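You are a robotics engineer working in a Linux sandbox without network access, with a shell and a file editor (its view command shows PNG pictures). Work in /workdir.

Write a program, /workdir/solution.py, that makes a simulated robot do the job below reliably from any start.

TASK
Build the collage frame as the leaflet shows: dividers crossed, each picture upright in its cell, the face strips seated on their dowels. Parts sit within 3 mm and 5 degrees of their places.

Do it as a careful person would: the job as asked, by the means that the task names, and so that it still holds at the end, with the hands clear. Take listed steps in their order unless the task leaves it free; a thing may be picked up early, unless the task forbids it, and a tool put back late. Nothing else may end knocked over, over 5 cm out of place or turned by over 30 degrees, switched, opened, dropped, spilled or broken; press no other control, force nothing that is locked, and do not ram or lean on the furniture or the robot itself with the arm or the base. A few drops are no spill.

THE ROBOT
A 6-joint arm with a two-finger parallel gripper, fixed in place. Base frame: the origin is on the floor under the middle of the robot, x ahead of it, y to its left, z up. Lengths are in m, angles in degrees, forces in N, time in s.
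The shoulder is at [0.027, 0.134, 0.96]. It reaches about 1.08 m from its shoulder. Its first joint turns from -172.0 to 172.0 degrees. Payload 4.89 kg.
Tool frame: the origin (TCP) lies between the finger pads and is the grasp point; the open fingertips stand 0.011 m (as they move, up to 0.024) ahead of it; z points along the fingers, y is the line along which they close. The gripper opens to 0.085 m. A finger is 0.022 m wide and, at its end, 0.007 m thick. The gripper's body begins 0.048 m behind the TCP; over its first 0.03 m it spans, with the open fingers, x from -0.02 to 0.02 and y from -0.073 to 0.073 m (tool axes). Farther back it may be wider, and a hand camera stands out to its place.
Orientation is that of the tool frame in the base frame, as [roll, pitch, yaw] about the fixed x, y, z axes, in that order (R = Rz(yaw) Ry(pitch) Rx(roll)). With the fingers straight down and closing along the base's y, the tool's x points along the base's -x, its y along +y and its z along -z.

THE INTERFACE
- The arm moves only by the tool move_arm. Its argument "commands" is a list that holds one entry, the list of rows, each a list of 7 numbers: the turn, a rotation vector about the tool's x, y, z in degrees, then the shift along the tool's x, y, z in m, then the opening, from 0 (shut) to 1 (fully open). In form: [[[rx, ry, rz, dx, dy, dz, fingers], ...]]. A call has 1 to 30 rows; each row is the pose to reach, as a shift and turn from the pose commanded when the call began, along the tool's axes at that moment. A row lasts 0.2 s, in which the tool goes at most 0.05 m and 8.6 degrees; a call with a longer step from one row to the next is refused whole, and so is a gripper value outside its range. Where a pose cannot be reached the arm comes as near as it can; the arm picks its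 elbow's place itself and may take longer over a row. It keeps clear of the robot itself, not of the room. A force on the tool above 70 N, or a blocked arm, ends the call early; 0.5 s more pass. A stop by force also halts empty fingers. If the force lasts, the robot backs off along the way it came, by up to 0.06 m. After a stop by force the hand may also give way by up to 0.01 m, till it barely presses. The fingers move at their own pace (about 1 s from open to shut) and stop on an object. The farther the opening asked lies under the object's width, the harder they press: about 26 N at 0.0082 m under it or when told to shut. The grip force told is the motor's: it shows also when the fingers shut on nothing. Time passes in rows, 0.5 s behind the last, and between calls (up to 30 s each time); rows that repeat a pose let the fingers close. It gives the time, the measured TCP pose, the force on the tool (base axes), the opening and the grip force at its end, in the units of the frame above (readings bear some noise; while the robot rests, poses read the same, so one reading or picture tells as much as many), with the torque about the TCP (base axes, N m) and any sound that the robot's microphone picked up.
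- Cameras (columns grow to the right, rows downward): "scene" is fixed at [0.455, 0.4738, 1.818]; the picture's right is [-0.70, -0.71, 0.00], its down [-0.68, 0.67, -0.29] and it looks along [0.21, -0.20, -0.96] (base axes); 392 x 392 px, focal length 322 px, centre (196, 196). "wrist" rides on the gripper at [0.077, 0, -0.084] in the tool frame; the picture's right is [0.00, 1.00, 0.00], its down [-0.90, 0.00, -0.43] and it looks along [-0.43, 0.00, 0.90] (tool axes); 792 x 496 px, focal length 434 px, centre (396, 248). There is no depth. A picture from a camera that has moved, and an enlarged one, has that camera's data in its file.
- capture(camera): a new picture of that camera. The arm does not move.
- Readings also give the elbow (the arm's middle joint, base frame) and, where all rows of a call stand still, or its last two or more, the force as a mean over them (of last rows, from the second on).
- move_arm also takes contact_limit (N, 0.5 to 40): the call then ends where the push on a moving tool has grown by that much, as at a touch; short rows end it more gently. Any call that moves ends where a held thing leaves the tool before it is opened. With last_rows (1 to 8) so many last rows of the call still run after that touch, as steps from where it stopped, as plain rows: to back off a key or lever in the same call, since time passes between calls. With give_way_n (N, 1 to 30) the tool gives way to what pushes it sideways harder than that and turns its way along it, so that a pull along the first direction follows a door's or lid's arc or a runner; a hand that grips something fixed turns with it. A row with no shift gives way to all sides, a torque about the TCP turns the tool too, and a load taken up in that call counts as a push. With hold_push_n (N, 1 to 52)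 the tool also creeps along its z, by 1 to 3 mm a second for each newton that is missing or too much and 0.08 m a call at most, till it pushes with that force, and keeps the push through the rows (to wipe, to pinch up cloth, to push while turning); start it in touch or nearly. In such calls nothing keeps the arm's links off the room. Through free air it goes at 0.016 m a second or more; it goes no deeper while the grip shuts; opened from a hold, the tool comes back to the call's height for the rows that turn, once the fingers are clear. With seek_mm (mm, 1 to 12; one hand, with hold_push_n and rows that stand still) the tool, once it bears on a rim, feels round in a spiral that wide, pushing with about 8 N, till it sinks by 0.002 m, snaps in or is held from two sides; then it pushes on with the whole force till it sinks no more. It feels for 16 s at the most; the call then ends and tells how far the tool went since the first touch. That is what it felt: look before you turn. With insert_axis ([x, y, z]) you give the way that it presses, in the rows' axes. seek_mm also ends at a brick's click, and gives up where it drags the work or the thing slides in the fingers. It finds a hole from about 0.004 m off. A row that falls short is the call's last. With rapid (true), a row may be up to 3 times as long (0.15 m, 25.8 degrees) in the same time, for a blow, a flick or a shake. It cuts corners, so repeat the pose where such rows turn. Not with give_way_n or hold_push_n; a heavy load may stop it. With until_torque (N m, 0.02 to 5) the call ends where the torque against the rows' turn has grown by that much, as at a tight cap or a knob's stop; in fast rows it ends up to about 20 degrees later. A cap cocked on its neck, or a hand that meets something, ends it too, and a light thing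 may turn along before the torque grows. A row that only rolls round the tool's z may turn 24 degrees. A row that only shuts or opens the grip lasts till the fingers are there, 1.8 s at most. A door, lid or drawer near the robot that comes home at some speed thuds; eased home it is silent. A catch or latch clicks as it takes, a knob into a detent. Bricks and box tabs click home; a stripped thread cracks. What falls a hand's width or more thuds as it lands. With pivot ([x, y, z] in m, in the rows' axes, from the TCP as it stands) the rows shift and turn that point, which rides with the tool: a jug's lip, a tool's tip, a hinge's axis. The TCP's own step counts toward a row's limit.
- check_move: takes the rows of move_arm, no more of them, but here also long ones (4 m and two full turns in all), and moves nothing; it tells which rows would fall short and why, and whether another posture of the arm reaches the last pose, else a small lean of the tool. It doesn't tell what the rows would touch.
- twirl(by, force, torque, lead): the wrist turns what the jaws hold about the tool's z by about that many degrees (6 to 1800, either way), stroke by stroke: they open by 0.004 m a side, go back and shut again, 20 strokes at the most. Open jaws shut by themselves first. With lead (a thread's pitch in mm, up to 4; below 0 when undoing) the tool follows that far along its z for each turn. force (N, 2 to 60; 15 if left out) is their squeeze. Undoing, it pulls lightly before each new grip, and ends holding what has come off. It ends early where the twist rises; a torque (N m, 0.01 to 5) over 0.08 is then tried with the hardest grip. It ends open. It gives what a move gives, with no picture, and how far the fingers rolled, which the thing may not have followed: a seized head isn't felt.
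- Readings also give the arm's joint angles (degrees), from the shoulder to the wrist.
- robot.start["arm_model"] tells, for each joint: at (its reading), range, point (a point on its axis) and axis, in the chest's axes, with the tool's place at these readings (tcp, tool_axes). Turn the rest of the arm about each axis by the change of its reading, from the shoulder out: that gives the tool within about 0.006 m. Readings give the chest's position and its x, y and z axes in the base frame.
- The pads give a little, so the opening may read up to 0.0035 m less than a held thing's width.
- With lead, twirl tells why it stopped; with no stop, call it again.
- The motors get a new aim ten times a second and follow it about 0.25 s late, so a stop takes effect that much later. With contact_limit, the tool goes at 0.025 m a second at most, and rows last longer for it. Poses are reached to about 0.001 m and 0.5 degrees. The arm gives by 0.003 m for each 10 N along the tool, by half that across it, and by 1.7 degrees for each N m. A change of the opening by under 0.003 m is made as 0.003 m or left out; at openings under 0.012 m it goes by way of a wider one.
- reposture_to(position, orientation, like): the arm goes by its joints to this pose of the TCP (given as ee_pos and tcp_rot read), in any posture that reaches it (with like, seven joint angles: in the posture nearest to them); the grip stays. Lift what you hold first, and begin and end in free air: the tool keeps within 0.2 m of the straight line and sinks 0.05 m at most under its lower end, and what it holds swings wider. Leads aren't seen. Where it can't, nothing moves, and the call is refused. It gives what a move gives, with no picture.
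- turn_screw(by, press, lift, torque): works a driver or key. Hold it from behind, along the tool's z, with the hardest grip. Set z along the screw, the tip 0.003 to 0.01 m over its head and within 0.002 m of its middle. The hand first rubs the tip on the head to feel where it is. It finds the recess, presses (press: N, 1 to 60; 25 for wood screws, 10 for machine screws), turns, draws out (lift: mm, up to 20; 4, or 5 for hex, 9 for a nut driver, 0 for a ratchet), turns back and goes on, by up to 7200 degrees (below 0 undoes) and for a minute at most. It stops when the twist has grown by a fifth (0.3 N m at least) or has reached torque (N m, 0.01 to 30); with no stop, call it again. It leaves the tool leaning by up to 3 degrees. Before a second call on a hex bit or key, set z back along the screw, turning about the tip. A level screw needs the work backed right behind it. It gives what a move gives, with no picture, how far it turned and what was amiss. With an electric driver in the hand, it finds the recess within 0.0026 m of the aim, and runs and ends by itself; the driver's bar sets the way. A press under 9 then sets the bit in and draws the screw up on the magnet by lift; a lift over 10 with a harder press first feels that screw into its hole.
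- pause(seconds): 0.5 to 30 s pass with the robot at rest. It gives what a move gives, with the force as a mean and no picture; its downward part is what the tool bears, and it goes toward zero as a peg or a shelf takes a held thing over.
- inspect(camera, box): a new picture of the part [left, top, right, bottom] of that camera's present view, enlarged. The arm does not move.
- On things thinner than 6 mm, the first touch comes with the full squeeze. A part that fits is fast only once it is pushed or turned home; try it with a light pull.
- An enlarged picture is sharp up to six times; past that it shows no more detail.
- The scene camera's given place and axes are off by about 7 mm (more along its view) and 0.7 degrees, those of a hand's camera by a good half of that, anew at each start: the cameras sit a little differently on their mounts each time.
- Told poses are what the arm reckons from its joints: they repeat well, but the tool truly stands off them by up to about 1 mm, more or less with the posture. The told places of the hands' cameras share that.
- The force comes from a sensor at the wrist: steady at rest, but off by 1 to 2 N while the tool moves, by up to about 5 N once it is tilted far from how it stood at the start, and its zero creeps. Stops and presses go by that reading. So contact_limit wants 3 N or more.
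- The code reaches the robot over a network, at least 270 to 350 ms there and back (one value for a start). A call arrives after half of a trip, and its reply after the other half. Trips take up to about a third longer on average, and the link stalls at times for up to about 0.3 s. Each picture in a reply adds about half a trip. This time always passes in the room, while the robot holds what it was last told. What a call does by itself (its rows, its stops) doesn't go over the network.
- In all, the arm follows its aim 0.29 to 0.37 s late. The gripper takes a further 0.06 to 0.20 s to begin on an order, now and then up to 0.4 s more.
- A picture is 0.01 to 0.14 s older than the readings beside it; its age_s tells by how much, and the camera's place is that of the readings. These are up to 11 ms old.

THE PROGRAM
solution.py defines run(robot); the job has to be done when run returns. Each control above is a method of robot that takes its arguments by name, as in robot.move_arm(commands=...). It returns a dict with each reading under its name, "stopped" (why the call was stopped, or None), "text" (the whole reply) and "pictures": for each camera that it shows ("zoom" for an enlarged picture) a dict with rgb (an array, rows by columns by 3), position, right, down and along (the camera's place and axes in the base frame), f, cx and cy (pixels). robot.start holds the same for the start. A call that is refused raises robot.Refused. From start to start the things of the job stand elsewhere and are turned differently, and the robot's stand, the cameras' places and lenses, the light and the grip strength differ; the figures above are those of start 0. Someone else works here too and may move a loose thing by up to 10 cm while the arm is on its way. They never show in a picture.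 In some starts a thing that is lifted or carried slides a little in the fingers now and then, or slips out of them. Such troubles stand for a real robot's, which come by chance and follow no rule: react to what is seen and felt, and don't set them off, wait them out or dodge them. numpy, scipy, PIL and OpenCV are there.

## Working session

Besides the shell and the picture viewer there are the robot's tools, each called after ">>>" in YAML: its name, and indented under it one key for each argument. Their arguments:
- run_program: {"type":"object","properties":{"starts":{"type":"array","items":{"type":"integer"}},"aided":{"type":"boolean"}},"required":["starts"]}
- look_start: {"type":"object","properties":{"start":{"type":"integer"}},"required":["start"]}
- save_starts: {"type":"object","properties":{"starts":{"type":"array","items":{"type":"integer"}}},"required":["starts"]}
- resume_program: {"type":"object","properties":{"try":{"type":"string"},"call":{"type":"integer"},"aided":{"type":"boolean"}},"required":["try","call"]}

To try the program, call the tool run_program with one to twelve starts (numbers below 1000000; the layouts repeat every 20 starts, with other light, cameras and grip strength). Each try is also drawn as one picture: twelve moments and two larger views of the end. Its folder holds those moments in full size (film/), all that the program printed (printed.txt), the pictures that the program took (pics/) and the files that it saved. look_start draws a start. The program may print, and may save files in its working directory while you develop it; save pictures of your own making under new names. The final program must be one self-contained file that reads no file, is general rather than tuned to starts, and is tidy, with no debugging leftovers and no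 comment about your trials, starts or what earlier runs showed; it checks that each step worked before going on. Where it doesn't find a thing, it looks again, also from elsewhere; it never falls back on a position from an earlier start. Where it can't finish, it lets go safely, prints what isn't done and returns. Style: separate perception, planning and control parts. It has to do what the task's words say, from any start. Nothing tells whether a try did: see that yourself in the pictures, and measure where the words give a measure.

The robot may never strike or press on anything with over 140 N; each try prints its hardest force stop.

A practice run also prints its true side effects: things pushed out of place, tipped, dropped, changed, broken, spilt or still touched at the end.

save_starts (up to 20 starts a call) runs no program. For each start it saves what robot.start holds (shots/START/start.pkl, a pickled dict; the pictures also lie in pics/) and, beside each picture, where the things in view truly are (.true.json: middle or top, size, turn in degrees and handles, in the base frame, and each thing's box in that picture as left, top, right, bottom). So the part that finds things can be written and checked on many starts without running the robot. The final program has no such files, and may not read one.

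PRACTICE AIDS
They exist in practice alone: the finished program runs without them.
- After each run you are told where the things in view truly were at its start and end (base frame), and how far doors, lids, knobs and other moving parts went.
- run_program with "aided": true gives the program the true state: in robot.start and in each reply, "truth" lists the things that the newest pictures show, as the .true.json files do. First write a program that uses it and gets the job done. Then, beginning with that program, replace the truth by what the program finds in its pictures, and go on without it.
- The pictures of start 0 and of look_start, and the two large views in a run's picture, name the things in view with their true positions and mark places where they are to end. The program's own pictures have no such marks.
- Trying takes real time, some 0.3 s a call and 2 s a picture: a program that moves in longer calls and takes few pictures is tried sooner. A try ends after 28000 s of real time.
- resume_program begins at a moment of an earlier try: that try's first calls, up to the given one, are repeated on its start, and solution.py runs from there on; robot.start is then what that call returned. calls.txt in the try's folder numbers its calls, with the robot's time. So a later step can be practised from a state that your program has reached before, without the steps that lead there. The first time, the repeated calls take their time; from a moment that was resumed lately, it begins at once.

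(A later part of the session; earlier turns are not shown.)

>>> run_program:
  starts: [15,11]
  aided: true

```text
start 15: the program ran to its end; ended at 74 s after 42 calls; force stops 0; side effects: none; picture: runs/009_start15/film.png
truly, at the start (base frame, m): long divider middle [0.625, 0.268, 0.756], turned -90.0 degrees; long divider middle [0.585, 0.268, 0.756], turned -90.0 degrees; short divider middle [0.615, 0.548, 0.756], turned -90.0 degrees; short divider middle [0.58, 0.548, 0.756], turned -90.0 degrees; picture block middle [0.568, -0.02, 0.758], turned 10.0 degrees; picture block middle [0.82, 0.078, 0.758], turned -90.0 degrees; picture block middle [0.731, 0.033, 0.758], turned 87.0 degrees; picture block middle [0.626, -0.171, 0.756], turned -92.0 degrees; picture block middle [0.911, 0.013, 0.755], turned -116.0 degrees; picture block middle [0.904, -0.109, 0.756], turned 92.0 degrees; picture block middle [0.803, -0.004, 0.758], turned 54.0 degrees; picture block middle [0.705, -0.147, 0.758], turned -36.0 degrees; picture block middle [0.573, 0.095, 0.758], turned -101.0 degrees; long face strip middle [0.765, 0.456, 0.764], turned 0.0 degrees; short face strip middle [0.765, 0.524, 0.764], turned 0.0 degrees; long face strip middle [0.82, 0.702, 0.756], turned -21.0 degrees
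truly, at the end (base frame, m): long divider middle [0.625, 0.268, 0.756], turned -90.0 degrees; long divider middle [0.585, 0.268, 0.756], turned -90.0 degrees; short divider middle [0.615, 0.548, 0.756], turned -90.0 degrees; short divider middle [0.58, 0.548, 0.756], turned -90.0 degrees; picture block middle [0.568, -0.02, 0.758], turned 10.0 degrees; picture block middle [0.82, 0.078, 0.758], turned -90.0 degrees; picture block middle [0.731, 0.033, 0.758], turned 87.0 degrees; picture block middle [0.626, -0.171, 0.756], turned -92.0 degrees; picture block middle [0.911, 0.013, 0.755], turned -116.0 degrees; picture block middle [0.904, -0.109, 0.756], turned 92.0 degrees; picture block middle [0.803, -0.004, 0.758], turned 54.0 degrees; picture block middle [0.705, -0.147, 0.758], turned -36.0 degrees; picture block middle [0.573, 0.095, 0.758], turned -101.0 degrees; long face strip middle [0.765, 0.456, 0.764], turned 0.0 degrees; short face strip middle [0.765, 0.524, 0.764], turned 0.0 degrees; long face strip middle [0.82, 0.702, 0.756], turned -21.0 degrees
5 15 [0.7651 0.2695 0.7692]

start 11: the program ran to its end; ended at 78 s after 42 calls; force stops 0; side effects: none; picture: runs/009_start11/film.png
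truly, at the start (base frame, m): long divider middle [0.758, 0.362, 0.756], turned -175.0 degrees; long divider middle [0.56, 0.314, 0.756], turned 91.0 degrees; short divider middle [0.565, 0.498, 0.756], turned -90.0 degrees; short divider middle [0.53, 0.498, 0.756], turned -90.0 degrees; picture block middle [0.86, -0.106, 0.755], turned -11.0 degrees; picture block middle [0.765, -0.095, 0.758], turned -63.0 degrees; picture block middle [0.535, -0.227, 0.755], turned 103.0 degrees; picture block middle [0.765, -0.202, 0.758], turned 45.0 degrees; picture block middle [0.656, -0.224, 0.755], turned -4.0 degrees; picture block middle [0.601, -0.08, 0.758], turned -2.0 degrees; picture block middle [0.685, 0.019, 0.758], turned -167.0 degrees; picture block middle [0.506, 0.061, 0.756], turned 179.0 degrees; picture block middle [0.518, -0.016, 0.758], turned -143.0 degrees; long face strip middle [0.715, 0.406, 0.764], turned 0.0 degrees; short face strip middle [0.715, 0.474, 0.764], turned 0.0 degrees; long face strip middle [0.681, 0.692, 0.753], turned 0.0 degrees
truly, at the end (base frame, m): long divider middle [0.758, 0.362, 0.756], turned -175.0 degrees; long divider middle [0.56, 0.314, 0.756], turned 91.0 degrees; short divider middle [0.565, 0.498, 0.756], turned -90.0 degrees; picture block middle [0.86, -0.106, 0.755], turned -11.0 degrees; picture block middle [0.765, -0.095, 0.758], turned -63.0 degrees; picture block middle [0.535, -0.227, 0.755], turned 103.0 degrees; picture block middle [0.765, -0.202, 0.758], turned 45.0 degrees; picture block middle [0.656, -0.224, 0.755], turned -4.0 degrees; picture block middle [0.601, -0.08, 0.758], turned -2.0 degrees; picture block middle [0.685, 0.019, 0.758], turned -167.0 degrees; picture block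 middle [0.506, 0.061, 0.756], turned 179.0 degrees; picture block middle [0.518, -0.016, 0.758], turned -143.0 degrees; long face strip middle [0.715, 0.406, 0.764], turned 0.0 degrees; short face strip middle [0.715, 0.474, 0.764], turned 0.0 degrees; long face strip middle [0.681, 0.692, 0.753], turned 0.0 degrees; short face strip middle [0.715, 0.542, 0.764], turned 0.0 degrees
5 15 [0.7155 0.2177 0.7687]
```

>>> run_program:
  starts: [0,1,2,3,5,7,10,12,13,16,18,19]
  aided: true

```text
start 0: the program ran to its end; ended at 78 s after 42 calls; force stops 0; side effects: none; picture: runs/010_start0/film.png
truly, at the start (base frame, m): long divider middle [0.575, 0.218, 0.756], turned -90.0 degrees; long divider middle [0.52, 0.299, 0.756], turned -110.0 degrees; short divider middle [0.532, 0.587, 0.756], turned 85.0 degrees; short divider middle [0.679, 0.645, 0.756], turned -3.0 degrees; picture block middle [0.672, -0.2, 0.758], turned -75.0 degrees; picture block middle [0.526, 0.05, 0.758], turned 19.0 degrees; picture block middle [0.585, -0.112, 0.758], turned 75.0 degrees; picture block middle [0.775, 0.046, 0.758], turned 178.0 degrees; picture block middle [0.583, -0.221, 0.756], turned -117.0 degrees; picture block middle [0.859, -0.155, 0.755], turned 178.0 degrees; picture block middle [0.746, -0.067, 0.758], turned -114.0 degrees; picture block middle [0.653, 0.01, 0.758], turned -49.0 degrees; picture block middle [0.854, -0.041, 0.756], turned -139.0 degrees; long face strip middle [0.715, 0.406, 0.764], turned 0.0 degrees; short face strip middle [0.715, 0.474, 0.764], turned 0.0 degrees; long face strip middle [0.715, 0.61, 0.764], turned 0.0 degrees
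truly, at the end (base frame, m): long divider middle [0.52, 0.299, 0.756], turned -110.0 degrees; short divider middle [0.532, 0.587, 0.756], turned 85.0 degrees; short divider middle [0.679, 0.645, 0.756], turned -3.0 degrees; picture block middle [0.672, -0.2, 0.758], turned -75.0 degrees; picture block middle [0.526, 0.05, 0.758], turned 19.0 degrees; picture block middle [0.585, -0.112, 0.758], turned 75.0 degrees; picture block middle [0.775, 0.046, 0.758], turned 178.0 degrees; picture block middle [0.583, -0.221, 0.756], turned -117.0 degrees; picture block middle [0.859, -0.155, 0.755], turned 178.0 degrees; picture block middle [0.746, -0.067, 0.758], turned -114.0 degrees; picture block middle [0.653, 0.01, 0.758], turned -49.0 degrees; picture block middle [0.854, -0.041, 0.756], turned -139.0 degrees; long face strip middle [0.715, 0.406, 0.764], turned 0.0 degrees; long face strip middle [0.715, 0.61, 0.764], turned 0.0 degrees; short face strip middle [0.715, 0.542, 0.764], turned 0.0 degrees; keepsake button middle [0.533, 0.738, 0.75], turned -90.0 degrees
5 15 [0.7145 0.2191 0.7691]

start 1: the program ran to its end; ended at 76 s after 42 calls; force stops 0; side effects: none; picture: runs/010_start1/film.png
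truly, at the start (base frame, m): long divider middle [0.757, 0.074, 0.756], turned 0.0 degrees; long divider middle [0.635, 0.218, 0.756], turned -90.0 degrees; short divider middle [0.665, 0.498, 0.756], turned -90.0 degrees; short divider middle [0.63, 0.498, 0.756], turned -90.0 degrees; picture block middle [0.706, -0.069, 0.758], turned 122.0 degrees; picture block middle [0.919, 0.029, 0.758], turned 177.0 degrees; picture block middle [0.616, -0.014, 0.758], turned -149.0 degrees; picture block middle [0.953, -0.188, 0.756], turned 23.0 degrees; picture block middle [0.701, -0.216, 0.757], turned -105.0 degrees; picture block middle [0.838, -0.011, 0.758], turned -84.0 degrees; picture block middle [0.902, -0.067, 0.758], turned -94.0 degrees; picture block middle [0.607, -0.156, 0.756], turned 78.0 degrees; picture block middle [0.812, -0.087, 0.758], turned 148.0 degrees; long face strip middle [0.815, 0.406, 0.764], turned 0.0 degrees; short face strip middle [0.815, 0.474, 0.764], turned 0.0 degrees; long face strip middle [0.812, 0.625, 0.764], turned 173.0 degrees
truly, at the end (base frame, m): long divider middle [0.757, 0.074, 0.756], turned 0.0 degrees; long divider middle [0.635, 0.218, 0.756], turned -90.0 degrees; short divider middle [0.665, 0.498, 0.756], turned -90.0 degrees; short divider middle [0.63, 0.498, 0.756], turned -90.0 degrees; picture block middle [0.706, -0.069, 0.758], turned 122.0 degrees; picture block middle [0.919, 0.029, 0.758], turned 177.0 degrees; picture block middle [0.616, -0.014, 0.758], turned -149.0 degrees; picture block middle [0.953, -0.188, 0.756], turned 23.0 degrees; picture block middle [0.701, -0.216, 0.757], turned -105.0 degrees; picture block middle [0.838, -0.011, 0.758], turned -84.0 degrees; picture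 block middle [0.902, -0.067, 0.758], turned -94.0 degrees; picture block middle [0.607, -0.156, 0.756], turned 78.0 degrees; picture block middle [0.812, -0.087, 0.758], turned 148.0 degrees; short face strip middle [0.815, 0.474, 0.764], turned 0.0 degrees; long face strip middle [0.812, 0.625, 0.764], turned 173.0 degrees; short face strip middle [0.815, 0.542, 0.764], turned 0.0 degrees
5 15 [0.8147 0.2188 0.769 ]

start 2: the program ran to its end; ended at 80 s after 42 calls; force stops 0; side effects: none; picture: runs/010_start2/film.png
truly, at the start (base frame, m): long divider middle [0.577, 0.107, 0.756], turned -86.0 degrees; long divider middle [0.506, 0.105, 0.747], turned -93.0 degrees; short divider middle [0.564, 0.421, 0.756], turned 94.0 degrees; short divider middle [0.53, 0.348, 0.756], turned -90.0 degrees; picture block middle [0.681, -0.359, 0.758], turned 119.0 degrees; picture block middle [0.843, -0.215, 0.758], turned 65.0 degrees; picture block middle [0.52, -0.369, 0.757], turned 130.0 degrees; picture block middle [0.782, -0.342, 0.758], turned -79.0 degrees; picture block middle [0.578, -0.099, 0.758], turned -142.0 degrees; picture block middle [0.744, -0.179, 0.758], turned -154.0 degrees; picture block middle [0.684, -0.257, 0.758], turned 142.0 degrees; picture block middle [0.525, -0.214, 0.758], turned -3.0 degrees; picture block middle [0.523, -0.289, 0.758], turned 92.0 degrees; long face strip middle [0.715, 0.256, 0.764], turned 0.0 degrees; short face strip middle [0.763, 0.325, 0.764], turned 173.0 degrees; long face strip middle [0.715, 0.46, 0.764], turned 0.0 degrees
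truly, at the end (base frame, m): long divider middle [0.577, 0.107, 0.756], turned -86.0 degrees; long divider middle [0.506, 0.105, 0.747], turned -93.0 degrees; short divider middle [0.564, 0.421, 0.756], turned 94.0 degrees; short divider middle [0.53, 0.348, 0.756], turned -90.0 degrees; picture block middle [0.681, -0.359, 0.758], turned 119.0 degrees; picture block middle [0.843, -0.215, 0.758], turned 65.0 degrees; picture block middle [0.52, -0.369, 0.757], turned 130.0 degrees; picture block middle [0.782, -0.342, 0.758], turned -79.0 degrees; picture block middle [0.578, -0.099, 0.758], turned -142.0 degrees; picture block middle [0.744, -0.179, 0.758], turned -154.0 degrees; picture block middle [0.684, -0.257, 0.758], turned 142.0 degrees; picture block middle [0.525, -0.214, 0.758], turned -3.0 degrees; picture block middle [0.523, -0.289, 0.758], turned 92.0 degrees; long face strip middle [0.715, 0.256, 0.764], turned 0.0 degrees; short face strip middle [0.763, 0.325, 0.764], turned 173.0 degrees; long face strip middle [0.715, 0.46, 0.764], turned 0.0 degrees
5 15 [0.7151 0.0696 0.7687]

start 3: the program ran to its end; ended at 93 s after 48 calls; force stops 0; side effects: none; picture: runs/010_start3/film.png
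truly, at the start (base frame, m): long divider middle [0.475, 0.068, 0.756], turned -90.0 degrees; long divider middle [0.435, 0.068, 0.756], turned -90.0 degrees; short divider middle [0.465, 0.348, 0.756], turned -90.0 degrees; short divider middle [0.434, 0.453, 0.756], turned -95.0 degrees; picture block middle [0.739, -0.23, 0.758], turned 68.0 degrees; picture block middle [0.728, -0.132, 0.758], turned -66.0 degrees; picture block middle [0.468, -0.07, 0.758], turned -11.0 degrees; picture block middle [0.621, -0.306, 0.758], turned -171.0 degrees; picture block middle [0.408, -0.147, 0.756], turned 173.0 degrees; picture block middle [0.553, -0.105, 0.758], turned 102.0 degrees; picture block middle [0.708, -0.316, 0.758], turned 36.0 degrees; picture block middle [0.406, -0.279, 0.756], turned -173.0 degrees; picture block middle [0.58, -0.217, 0.758], turned -90.0 degrees; long face strip middle [0.615, 0.256, 0.764], turned 0.0 degrees; short face strip middle [0.615, 0.324, 0.764], turned 0.0 degrees; long face strip middle [0.669, 0.522, 0.755], turned 177.0 degrees
truly, at the end (base frame, m): long divider middle [0.475, 0.068, 0.756], turned -90.0 degrees; long divider middle [0.435, 0.068, 0.756], turned -90.0 degrees; short divider middle [0.465, 0.348, 0.756], turned -90.0 degrees; short divider middle [0.434, 0.453, 0.756], turned -95.0 degrees; picture block middle [0.468, -0.07, 0.758], turned -11.0 degrees; picture block middle [0.408, -0.147, 0.756], turned 173.0 degrees; picture block middle [0.553, -0.105, 0.758], turned 102.0 degrees; long face strip middle [0.615, 0.256, 0.764], turned 0.0 degrees; short face strip middle [0.615, 0.324, 0.764], turned 0.0 degrees; long face strip middle [0.669, 0.522, 0.755], turned 177.0 degrees; short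 face strip middle [0.615, 0.392, 0.764], turned 0.0 degrees; keepsake button middle [0.433, 0.588, 0.75], turned -90.0 degrees; peg holder middle [0.433, 0.648, 0.744], turned -90.0 degrees; keepsake plate middle [0.433, 0.688, 0.75], turned -90.0 degrees
5 15 [0.6145 0.0672 0.7688]

start 5: the program ran to its end; ended at 76 s after 42 calls; force stops 0; side effects: none; picture: runs/010_start5/film.png
truly, at the start (base frame, m): long divider middle [0.625, 0.218, 0.756], turned -90.0 degrees; long divider middle [0.585, 0.218, 0.756], turned -90.0 degrees; short divider middle [0.615, 0.498, 0.756], turned -90.0 degrees; short divider middle [0.58, 0.498, 0.756], turned -90.0 degrees; picture block middle [0.719, -0.192, 0.758], turned 151.0 degrees; picture block middle [0.733, -0.078, 0.758], turned -108.0 degrees; picture block middle [0.908, -0.051, 0.756], turned -139.0 degrees; picture block middle [0.901, -0.142, 0.757], turned 35.0 degrees; picture block middle [0.609, -0.16, 0.758], turned -168.0 degrees; picture block middle [0.785, 0.012, 0.758], turned -20.0 degrees; picture block middle [0.809, -0.119, 0.758], turned 85.0 degrees; picture block middle [0.583, 0.073, 0.758], turned 104.0 degrees; picture block middle [0.625, -0.051, 0.758], turned 179.0 degrees; long face strip middle [0.765, 0.406, 0.764], turned 0.0 degrees; short face strip middle [0.765, 0.474, 0.764], turned 0.0 degrees; long face strip middle [0.744, 0.678, 0.755], turned 174.0 degrees
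truly, at the end (base frame, m): long divider middle [0.625, 0.218, 0.756], turned -90.0 degrees; long divider middle [0.585, 0.218, 0.756], turned -90.0 degrees; short divider middle [0.615, 0.498, 0.756], turned -90.0 degrees; short divider middle [0.58, 0.498, 0.756], turned -90.0 degrees; picture block middle [0.719, -0.192, 0.758], turned 151.0 degrees; picture block middle [0.733, -0.078, 0.758], turned -108.0 degrees; picture block middle [0.908, -0.051, 0.756], turned -139.0 degrees; picture block middle [0.901, -0.142, 0.757], turned 35.0 degrees; picture block middle [0.609, -0.16, 0.758], turned -168.0 degrees; picture block middle [0.785, 0.012, 0.758], turned -20.0 degrees; picture block middle [0.809, -0.119, 0.758], turned 85.0 degrees; picture block middle [0.583, 0.073, 0.758], turned 104.0 degrees; picture block middle [0.625, -0.051, 0.758], turned 179.0 degrees; long face strip middle [0.765, 0.406, 0.764], turned 0.0 degrees; short face strip middle [0.765, 0.474, 0.764], turned 0.0 degrees; long face strip middle [0.744, 0.678, 0.755], turned 174.0 degrees
5 15 [0.7652 0.2195 0.7692]

start 7: the program ran to its end; ended at 78 s after 42 calls; force stops 0; side effects: none; picture: runs/010_start7/film.png
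truly, at the start (base frame, m): long divider middle [0.625, 0.118, 0.756], turned -90.0 degrees; long divider middle [0.585, 0.118, 0.756], turned -90.0 degrees; short divider middle [0.615, 0.398, 0.756], turned -90.0 degrees; short divider middle [0.58, 0.398, 0.756], turned -90.0 degrees; picture block middle [0.711, -0.163, 0.758], turned 6.0 degrees; picture block middle [0.89, -0.21, 0.758], turned 139.0 degrees; picture block middle [0.809, -0.058, 0.758], turned -127.0 degrees; picture block middle [0.56, -0.255, 0.757], turned 139.0 degrees; picture block middle [0.688, -0.267, 0.758], turned -84.0 degrees; picture block middle [0.801, -0.16, 0.758], turned -138.0 degrees; picture block middle [0.576, -0.11, 0.758], turned -74.0 degrees; picture block middle [0.888, -0.066, 0.758], turned -92.0 degrees; picture block middle [0.834, -0.309, 0.758], turned 154.0 degrees; long face strip middle [0.765, 0.306, 0.764], turned 0.0 degrees; short face strip middle [0.765, 0.374, 0.764], turned 0.0 degrees; long face strip middle [0.771, 0.54, 0.764], turned 11.0 degrees
truly, at the end (base frame, m): long divider middle [0.625, 0.118, 0.756], turned -90.0 degrees; long divider middle [0.585, 0.118, 0.756], turned -90.0 degrees; short divider middle [0.615, 0.398, 0.756], turned -90.0 degrees; short divider middle [0.58, 0.398, 0.756], turned -90.0 degrees; picture block middle [0.711, -0.163, 0.758], turned 6.0 degrees; picture block middle [0.89, -0.21, 0.758], turned 139.0 degrees; picture block middle [0.809, -0.058, 0.758], turned -127.0 degrees; picture block middle [0.56, -0.255, 0.757], turned 139.0 degrees; picture block middle [0.688, -0.267, 0.758], turned -84.0 degrees; picture block middle [0.801, -0.16, 0.758], turned -138.0 degrees; picture block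 middle [0.576, -0.11, 0.758], turned -74.0 degrees; picture block middle [0.888, -0.066, 0.758], turned -92.0 degrees; picture block middle [0.834, -0.309, 0.758], turned 154.0 degrees; long face strip middle [0.765, 0.306, 0.764], turned 0.0 degrees; short face strip middle [0.765, 0.374, 0.764], turned 0.0 degrees; long face strip middle [0.771, 0.54, 0.764], turned 11.0 degrees
5 15 [0.7637 0.1191 0.7692]

start 10: the program ran to its end; ended at 77 s after 42 calls; force stops 0; side effects: none; picture: runs/010_start10/film.png
truly, at the start (base frame, m): long divider middle [0.525, 0.168, 0.756], turned -90.0 degrees; long divider middle [0.485, 0.168, 0.756], turned -90.0 degrees; short divider middle [0.515, 0.448, 0.756], turned -90.0 degrees; short divider middle [0.552, 0.317, 0.756], turned 173.0 degrees; picture block middle [0.575, -0.278, 0.754], turned -173.0 degrees; picture block middle [0.638, -0.05, 0.758], turned -7.0 degrees; picture block middle [0.556, -0.057, 0.758], turned -154.0 degrees; picture block middle [0.642, -0.188, 0.758], turned -1.0 degrees; picture block middle [0.47, -0.265, 0.758], turned 33.0 degrees; picture block middle [0.474, 0.017, 0.758], turned 1.0 degrees; picture block middle [0.81, -0.261, 0.755], turned -32.0 degrees; picture block middle [0.775, -0.028, 0.758], turned -175.0 degrees; picture block middle [0.57, -0.188, 0.758], turned -178.0 degrees; long face strip middle [0.665, 0.356, 0.764], turned 0.0 degrees; short face strip middle [0.665, 0.424, 0.764], turned 0.0 degrees; long face strip middle [0.62, 0.602, 0.759], turned -168.0 degrees
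truly, at the end (base frame, m): long divider middle [0.525, 0.168, 0.756], turned -90.0 degrees; long divider middle [0.485, 0.168, 0.756], turned -90.0 degrees; short divider middle [0.515, 0.448, 0.756], turned -90.0 degrees; short divider middle [0.552, 0.317, 0.756], turned 173.0 degrees; picture block middle [0.638, -0.05, 0.758], turned -7.0 degrees; picture block middle [0.556, -0.057, 0.758], turned -154.0 degrees; picture block middle [0.474, 0.017, 0.758], turned 1.0 degrees; picture block middle [0.81, -0.261, 0.755], turned -32.0 degrees; long face strip middle [0.665, 0.356, 0.764], turned 0.0 degrees; short face strip middle [0.665, 0.424, 0.764], turned 0.0 degrees; long face strip middle [0.62, 0.602, 0.759], turned -168.0 degrees; short face strip middle [0.665, 0.492, 0.764], turned 0.0 degrees; keepsake button middle [0.483, 0.688, 0.75], turned -90.0 degrees; peg holder middle [0.483, 0.748, 0.744], turned -90.0 degrees; keepsake plate middle [0.483, 0.788, 0.75], turned -90.0 degrees
5 15 [0.6647 0.1684 0.7697]

start 12: the program ran to its end; ended at 76 s after 42 calls; force stops 0; side effects: none; picture: runs/010_start12/film.png
truly, at the start (base frame, m): long divider middle [0.525, 0.168, 0.756], turned -90.0 degrees; long divider middle [0.485, 0.168, 0.756], turned -90.0 degrees; short divider middle [0.687, 0.61, 0.742], turned -178.0 degrees; short divider middle [0.48, 0.448, 0.756], turned -90.0 degrees; picture block middle [0.63, -0.212, 0.758], turned -90.0 degrees; picture block middle [0.802, -0.104, 0.756], turned -117.0 degrees; picture block middle [0.609, -0.124, 0.758], turned 110.0 degrees; picture block middle [0.741, -0.001, 0.758], turned -63.0 degrees; picture block middle [0.506, -0.2, 0.758], turned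 86.0 degrees; picture block middle [0.63, -0.022, 0.758], turned -90.0 degrees; picture block middle [0.453, -0.037, 0.755], turned -103.0 degrees; picture block middle [0.556, -0.023, 0.758], turned 145.0 degrees; picture block middle [0.699, -0.145, 0.758], turned -175.0 degrees; long face strip middle [0.665, 0.356, 0.764], turned 0.0 degrees; short face strip middle [0.665, 0.424, 0.764], turned 0.0 degrees; long face strip middle [0.665, 0.56, 0.764], turned 0.0 degrees
truly, at the end (base frame, m): long divider middle [0.525, 0.168, 0.756], turned -90.0 degrees; long divider middle [0.485, 0.168, 0.756], turned -90.0 degrees; short divider middle [0.687, 0.61, 0.742], turned -178.0 degrees; short divider middle [0.48, 0.448, 0.756], turned -90.0 degrees; picture block middle [0.63, -0.212, 0.758], turned -90.0 degrees; picture block middle [0.802, -0.104, 0.756], turned -117.0 degrees; picture block middle [0.609, -0.124, 0.758], turned 110.0 degrees; picture block middle [0.741, -0.001, 0.758], turned -63.0 degrees; picture block middle [0.506, -0.2, 0.758], turned 86.0 degrees; picture block middle [0.63, -0.022, 0.758], turned -90.0 degrees; picture block middle [0.453, -0.037, 0.755], turned -103.0 degrees; picture block middle [0.556, -0.023, 0.758], turned 145.0 degrees; picture block middle [0.699, -0.145, 0.758], turned -175.0 degrees; long face strip middle [0.665, 0.356, 0.764], turned 0.0 degrees; short face strip middle [0.665, 0.424, 0.764], turned 0.0 degrees; long face strip middle [0.665, 0.56, 0.764], turned 0.0 degrees
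5 15 [0.6639 0.1691 0.7694]

start 13: the program ran to its end; ended at 81 s after 42 calls; force stops 0; side effects: none; picture: runs/010_start13/film.png
truly, at the start (base frame, m): long divider middle [0.584, 0.171, 0.756], turned -103.0 degrees; long divider middle [0.624, -0.02, 0.756], turned 0.0 degrees; short divider middle [0.551, 0.46, 0.747], turned 89.0 degrees; short divider middle [0.58, 0.448, 0.756], turned -90.0 degrees; picture block middle [0.579, -0.169, 0.758], turned 85.0 degrees; picture block middle [0.783, -0.061, 0.758], turned 0.0 degrees; picture block middle [0.658, -0.106, 0.758], turned -36.0 degrees; picture block middle [0.889, -0.196, 0.758], turned -163.0 degrees; picture block middle [0.568, -0.249, 0.758], turned 156.0 degrees; picture block middle [0.574, -0.084, 0.758], turned 93.0 degrees; picture block middle [0.79, -0.137, 0.758], turned -146.0 degrees; picture block middle [0.901, -0.098, 0.757], turned 137.0 degrees; picture block middle [0.826, -0.271, 0.756], turned -169.0 degrees; long face strip middle [0.765, 0.356, 0.764], turned 0.0 degrees; short face strip middle [0.765, 0.424, 0.764], turned 0.0 degrees; long face strip middle [0.787, 0.579, 0.764], turned -171.0 degrees
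truly, at the end (base frame, m): long divider middle [0.584, 0.171, 0.756], turned -103.0 degrees; long divider middle [0.624, -0.02, 0.756], turned 0.0 degrees; short divider middle [0.551, 0.46, 0.747], turned 89.0 degrees; short divider middle [0.58, 0.448, 0.756], turned -90.0 degrees; picture block middle [0.579, -0.169, 0.758], turned 85.0 degrees; picture block middle [0.783, -0.061, 0.758], turned 0.0 degrees; picture block middle [0.658, -0.106, 0.758], turned -36.0 degrees; picture block middle [0.889, -0.196, 0.758], turned -163.0 degrees; picture block middle [0.568, -0.249, 0.758], turned 156.0 degrees; picture block middle [0.574, -0.084, 0.758], turned 93.0 degrees; picture block middle [0.79, -0.137, 0.758], turned -146.0 degrees; picture block middle [0.901, -0.098, 0.757], turned 137.0 degrees; picture block middle [0.826, -0.271, 0.756], turned -169.0 degrees; long face strip middle [0.765, 0.356, 0.764], turned 0.0 degrees; short face strip middle [0.765, 0.424, 0.764], turned 0.0 degrees; long face strip middle [0.787, 0.579, 0.764], turned -171.0 degrees
5 15 [0.7657 0.1672 0.769 ]

start 16: the program ran to its end; ended at 80 s after 42 calls; force stops 0; side effects: none; picture: runs/010_start16/film.png
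truly, at the start (base frame, m): long divider middle [0.575, 0.218, 0.756], turned -90.0 degrees; long divider middle [0.494, 0.256, 0.746], turned 77.0 degrees; short divider middle [0.565, 0.498, 0.756], turned -90.0 degrees; short divider middle [0.5, 0.435, 0.748], turned 70.0 degrees; picture block middle [0.6, -0.08, 0.758], turned -31.0 degrees; picture block middle [0.82, 0.02, 0.758], turned -3.0 degrees; picture block middle [0.857, -0.058, 0.756], turned -123.0 degrees; picture block middle [0.7, -0.218, 0.757], turned 109.0 degrees; picture block middle [0.508, -0.034, 0.756], turned -62.0 degrees; picture block middle [0.735, 0.052, 0.758], turned -166.0 degrees; picture block middle [0.686, -0.082, 0.758], turned 80.0 degrees; picture block middle [0.505, 0.068, 0.756], turned 100.0 degrees; picture block middle [0.776, -0.165, 0.758], turned -76.0 degrees; long face strip middle [0.715, 0.406, 0.764], turned 0.0 degrees; short face strip middle [0.715, 0.474, 0.764], turned 0.0 degrees; long face strip middle [0.64, 0.628, 0.764], turned 10.0 degrees
truly, at the end (base frame, m): long divider middle [0.575, 0.218, 0.756], turned -90.0 degrees; short divider middle [0.565, 0.498, 0.756], turned -90.0 degrees; short divider middle [0.5, 0.435, 0.748], turned 70.0 degrees; picture block middle [0.6, -0.08, 0.758], turned -31.0 degrees; picture block middle [0.82, 0.02, 0.758], turned -3.0 degrees; picture block middle [0.857, -0.058, 0.756], turned -123.0 degrees; picture block middle [0.7, -0.218, 0.757], turned 109.0 degrees; picture block middle [0.508, -0.034, 0.756], turned -62.0 degrees; picture block middle [0.735, 0.052, 0.758], turned -166.0 degrees; picture block middle [0.686, -0.082, 0.758], turned 80.0 degrees; picture block middle [0.505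, 0.068, 0.756], turned 100.0 degrees; picture block middle [0.776, -0.165, 0.758], turned -76.0 degrees; long face strip middle [0.715, 0.406, 0.764], turned 0.0 degrees; short face strip middle [0.715, 0.474, 0.764], turned 0.0 degrees; long face strip middle [0.64, 0.628, 0.764], turned 10.0 degrees; short face strip middle [0.715, 0.542, 0.764], turned 0.0 degrees
5 15 [0.7157 0.2175 0.7688]

start 18: the program ran to its end; ended at 78 s after 42 calls; force stops 0; side effects: none; picture: runs/010_start18/film.png
truly, at the start (base frame, m): long divider middle [0.575, 0.218, 0.756], turned -90.0 degrees; long divider middle [0.498, 0.115, 0.742], turned 96.0 degrees; short divider middle [0.565, 0.498, 0.756], turned -90.0 degrees; short divider middle [0.521, 0.328, 0.756], turned -119.0 degrees; picture block middle [0.695, -0.177, 0.758], turned 88.0 degrees; picture block middle [0.774, 0.05, 0.758], turned -7.0 degrees; picture block middle [0.611, -0.063, 0.758], turned 62.0 degrees; picture block middle [0.857, -0.041, 0.756], turned -61.0 degrees; picture block middle [0.519, -0.178, 0.758], turned -93.0 degrees; picture block middle [0.531, -0.07, 0.758], turned -14.0 degrees; picture block middle [0.761, -0.102, 0.758], turned -173.0 degrees; picture block middle [0.627, 0.022, 0.758], turned -179.0 degrees; picture block middle [0.851, -0.149, 0.757], turned -144.0 degrees; long face strip middle [0.715, 0.406, 0.764], turned 0.0 degrees; short face strip middle [0.715, 0.474, 0.764], turned 0.0 degrees; long face strip middle [0.79, 0.663, 0.76], turned -153.0 degrees
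truly, at the end (base frame, m): long divider middle [0.575, 0.218, 0.756], turned -90.0 degrees; long divider middle [0.498, 0.115, 0.742], turned 96.0 degrees; short divider middle [0.521, 0.328, 0.756], turned -119.0 degrees; picture block middle [0.695, -0.177, 0.758], turned 88.0 degrees; picture block middle [0.774, 0.05, 0.758], turned -7.0 degrees; picture block middle [0.611, -0.063, 0.758], turned 62.0 degrees; picture block middle [0.857, -0.041, 0.756], turned -61.0 degrees; picture block middle [0.519, -0.178, 0.758], turned -93.0 degrees; picture block middle [0.531, -0.07, 0.758], turned -14.0 degrees; picture block middle [0.761, -0.102, 0.758], turned -173.0 degrees; picture block middle [0.627, 0.022, 0.758], turned -179.0 degrees; picture block middle [0.851, -0.149, 0.757], turned -144.0 degrees; long face strip middle [0.715, 0.406, 0.764], turned 0.0 degrees; short face strip middle [0.715, 0.474, 0.764], turned 0.0 degrees; long face strip middle [0.79, 0.663, 0.76], turned -153.0 degrees; short face strip middle [0.715, 0.542, 0.764], turned 0.0 degrees
5 15 [0.715  0.2193 0.7694]

start 19: the program ran to its end; ended at 76 s after 42 calls; force stops 0; side effects: none; picture: runs/010_start19/film.png
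truly, at the start (base frame, m): long divider middle [0.542, 0.075, 0.756], turned 94.0 degrees; long divider middle [0.485, 0.118, 0.756], turned -90.0 degrees; short divider middle [0.515, 0.398, 0.756], turned -90.0 degrees; short divider middle [0.48, 0.398, 0.756], turned -90.0 degrees; picture block middle [0.777, -0.321, 0.756], turned -142.0 degrees; picture block middle [0.536, -0.094, 0.758], turned 154.0 degrees; picture block middle [0.719, -0.052, 0.758], turned 159.0 degrees; picture block middle [0.806, -0.225, 0.755], turned 86.0 degrees; picture block middle [0.515, -0.321, 0.756], turned 5.0 degrees; picture block middle [0.469, -0.248, 0.758], turned 13.0 degrees; picture block middle [0.645, -0.248, 0.758], turned -149.0 degrees; picture block middle [0.64, -0.075, 0.758], turned -11.0 degrees; picture block middle [0.744, -0.145, 0.758], turned -176.0 degrees; long face strip middle [0.665, 0.306, 0.764], turned 0.0 degrees; short face strip middle [0.765, 0.381, 0.759], turned 5.0 degrees; long face strip middle [0.665, 0.51, 0.764], turned 0.0 degrees
truly, at the end (base frame, m): long divider middle [0.542, 0.075, 0.756], turned 94.0 degrees; long divider middle [0.485, 0.118, 0.756], turned -90.0 degrees; short divider middle [0.515, 0.398, 0.756], turned -90.0 degrees; short divider middle [0.48, 0.398, 0.756], turned -90.0 degrees; picture block middle [0.777, -0.321, 0.756], turned -142.0 degrees; picture block middle [0.536, -0.094, 0.758], turned 154.0 degrees; picture block middle [0.719, -0.052, 0.758], turned 159.0 degrees; picture block middle [0.806, -0.225, 0.755], turned 86.0 degrees; picture block middle [0.515, -0.321, 0.756], turned 5.0 degrees; picture block middle [0.469, -0.248, 0.758], turned 13.0 degrees; picture block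 middle [0.645, -0.248, 0.758], turned -149.0 degrees; picture block middle [0.64, -0.075, 0.758], turned -11.0 degrees; picture block middle [0.744, -0.145, 0.758], turned -176.0 degrees; long face strip middle [0.665, 0.306, 0.764], turned 0.0 degrees; long face strip middle [0.665, 0.51, 0.764], turned 0.0 degrees; short face strip middle [0.665, 0.442, 0.764], turned 0.0 degrees
5 15 [0.6637 0.1193 0.769 ]
```

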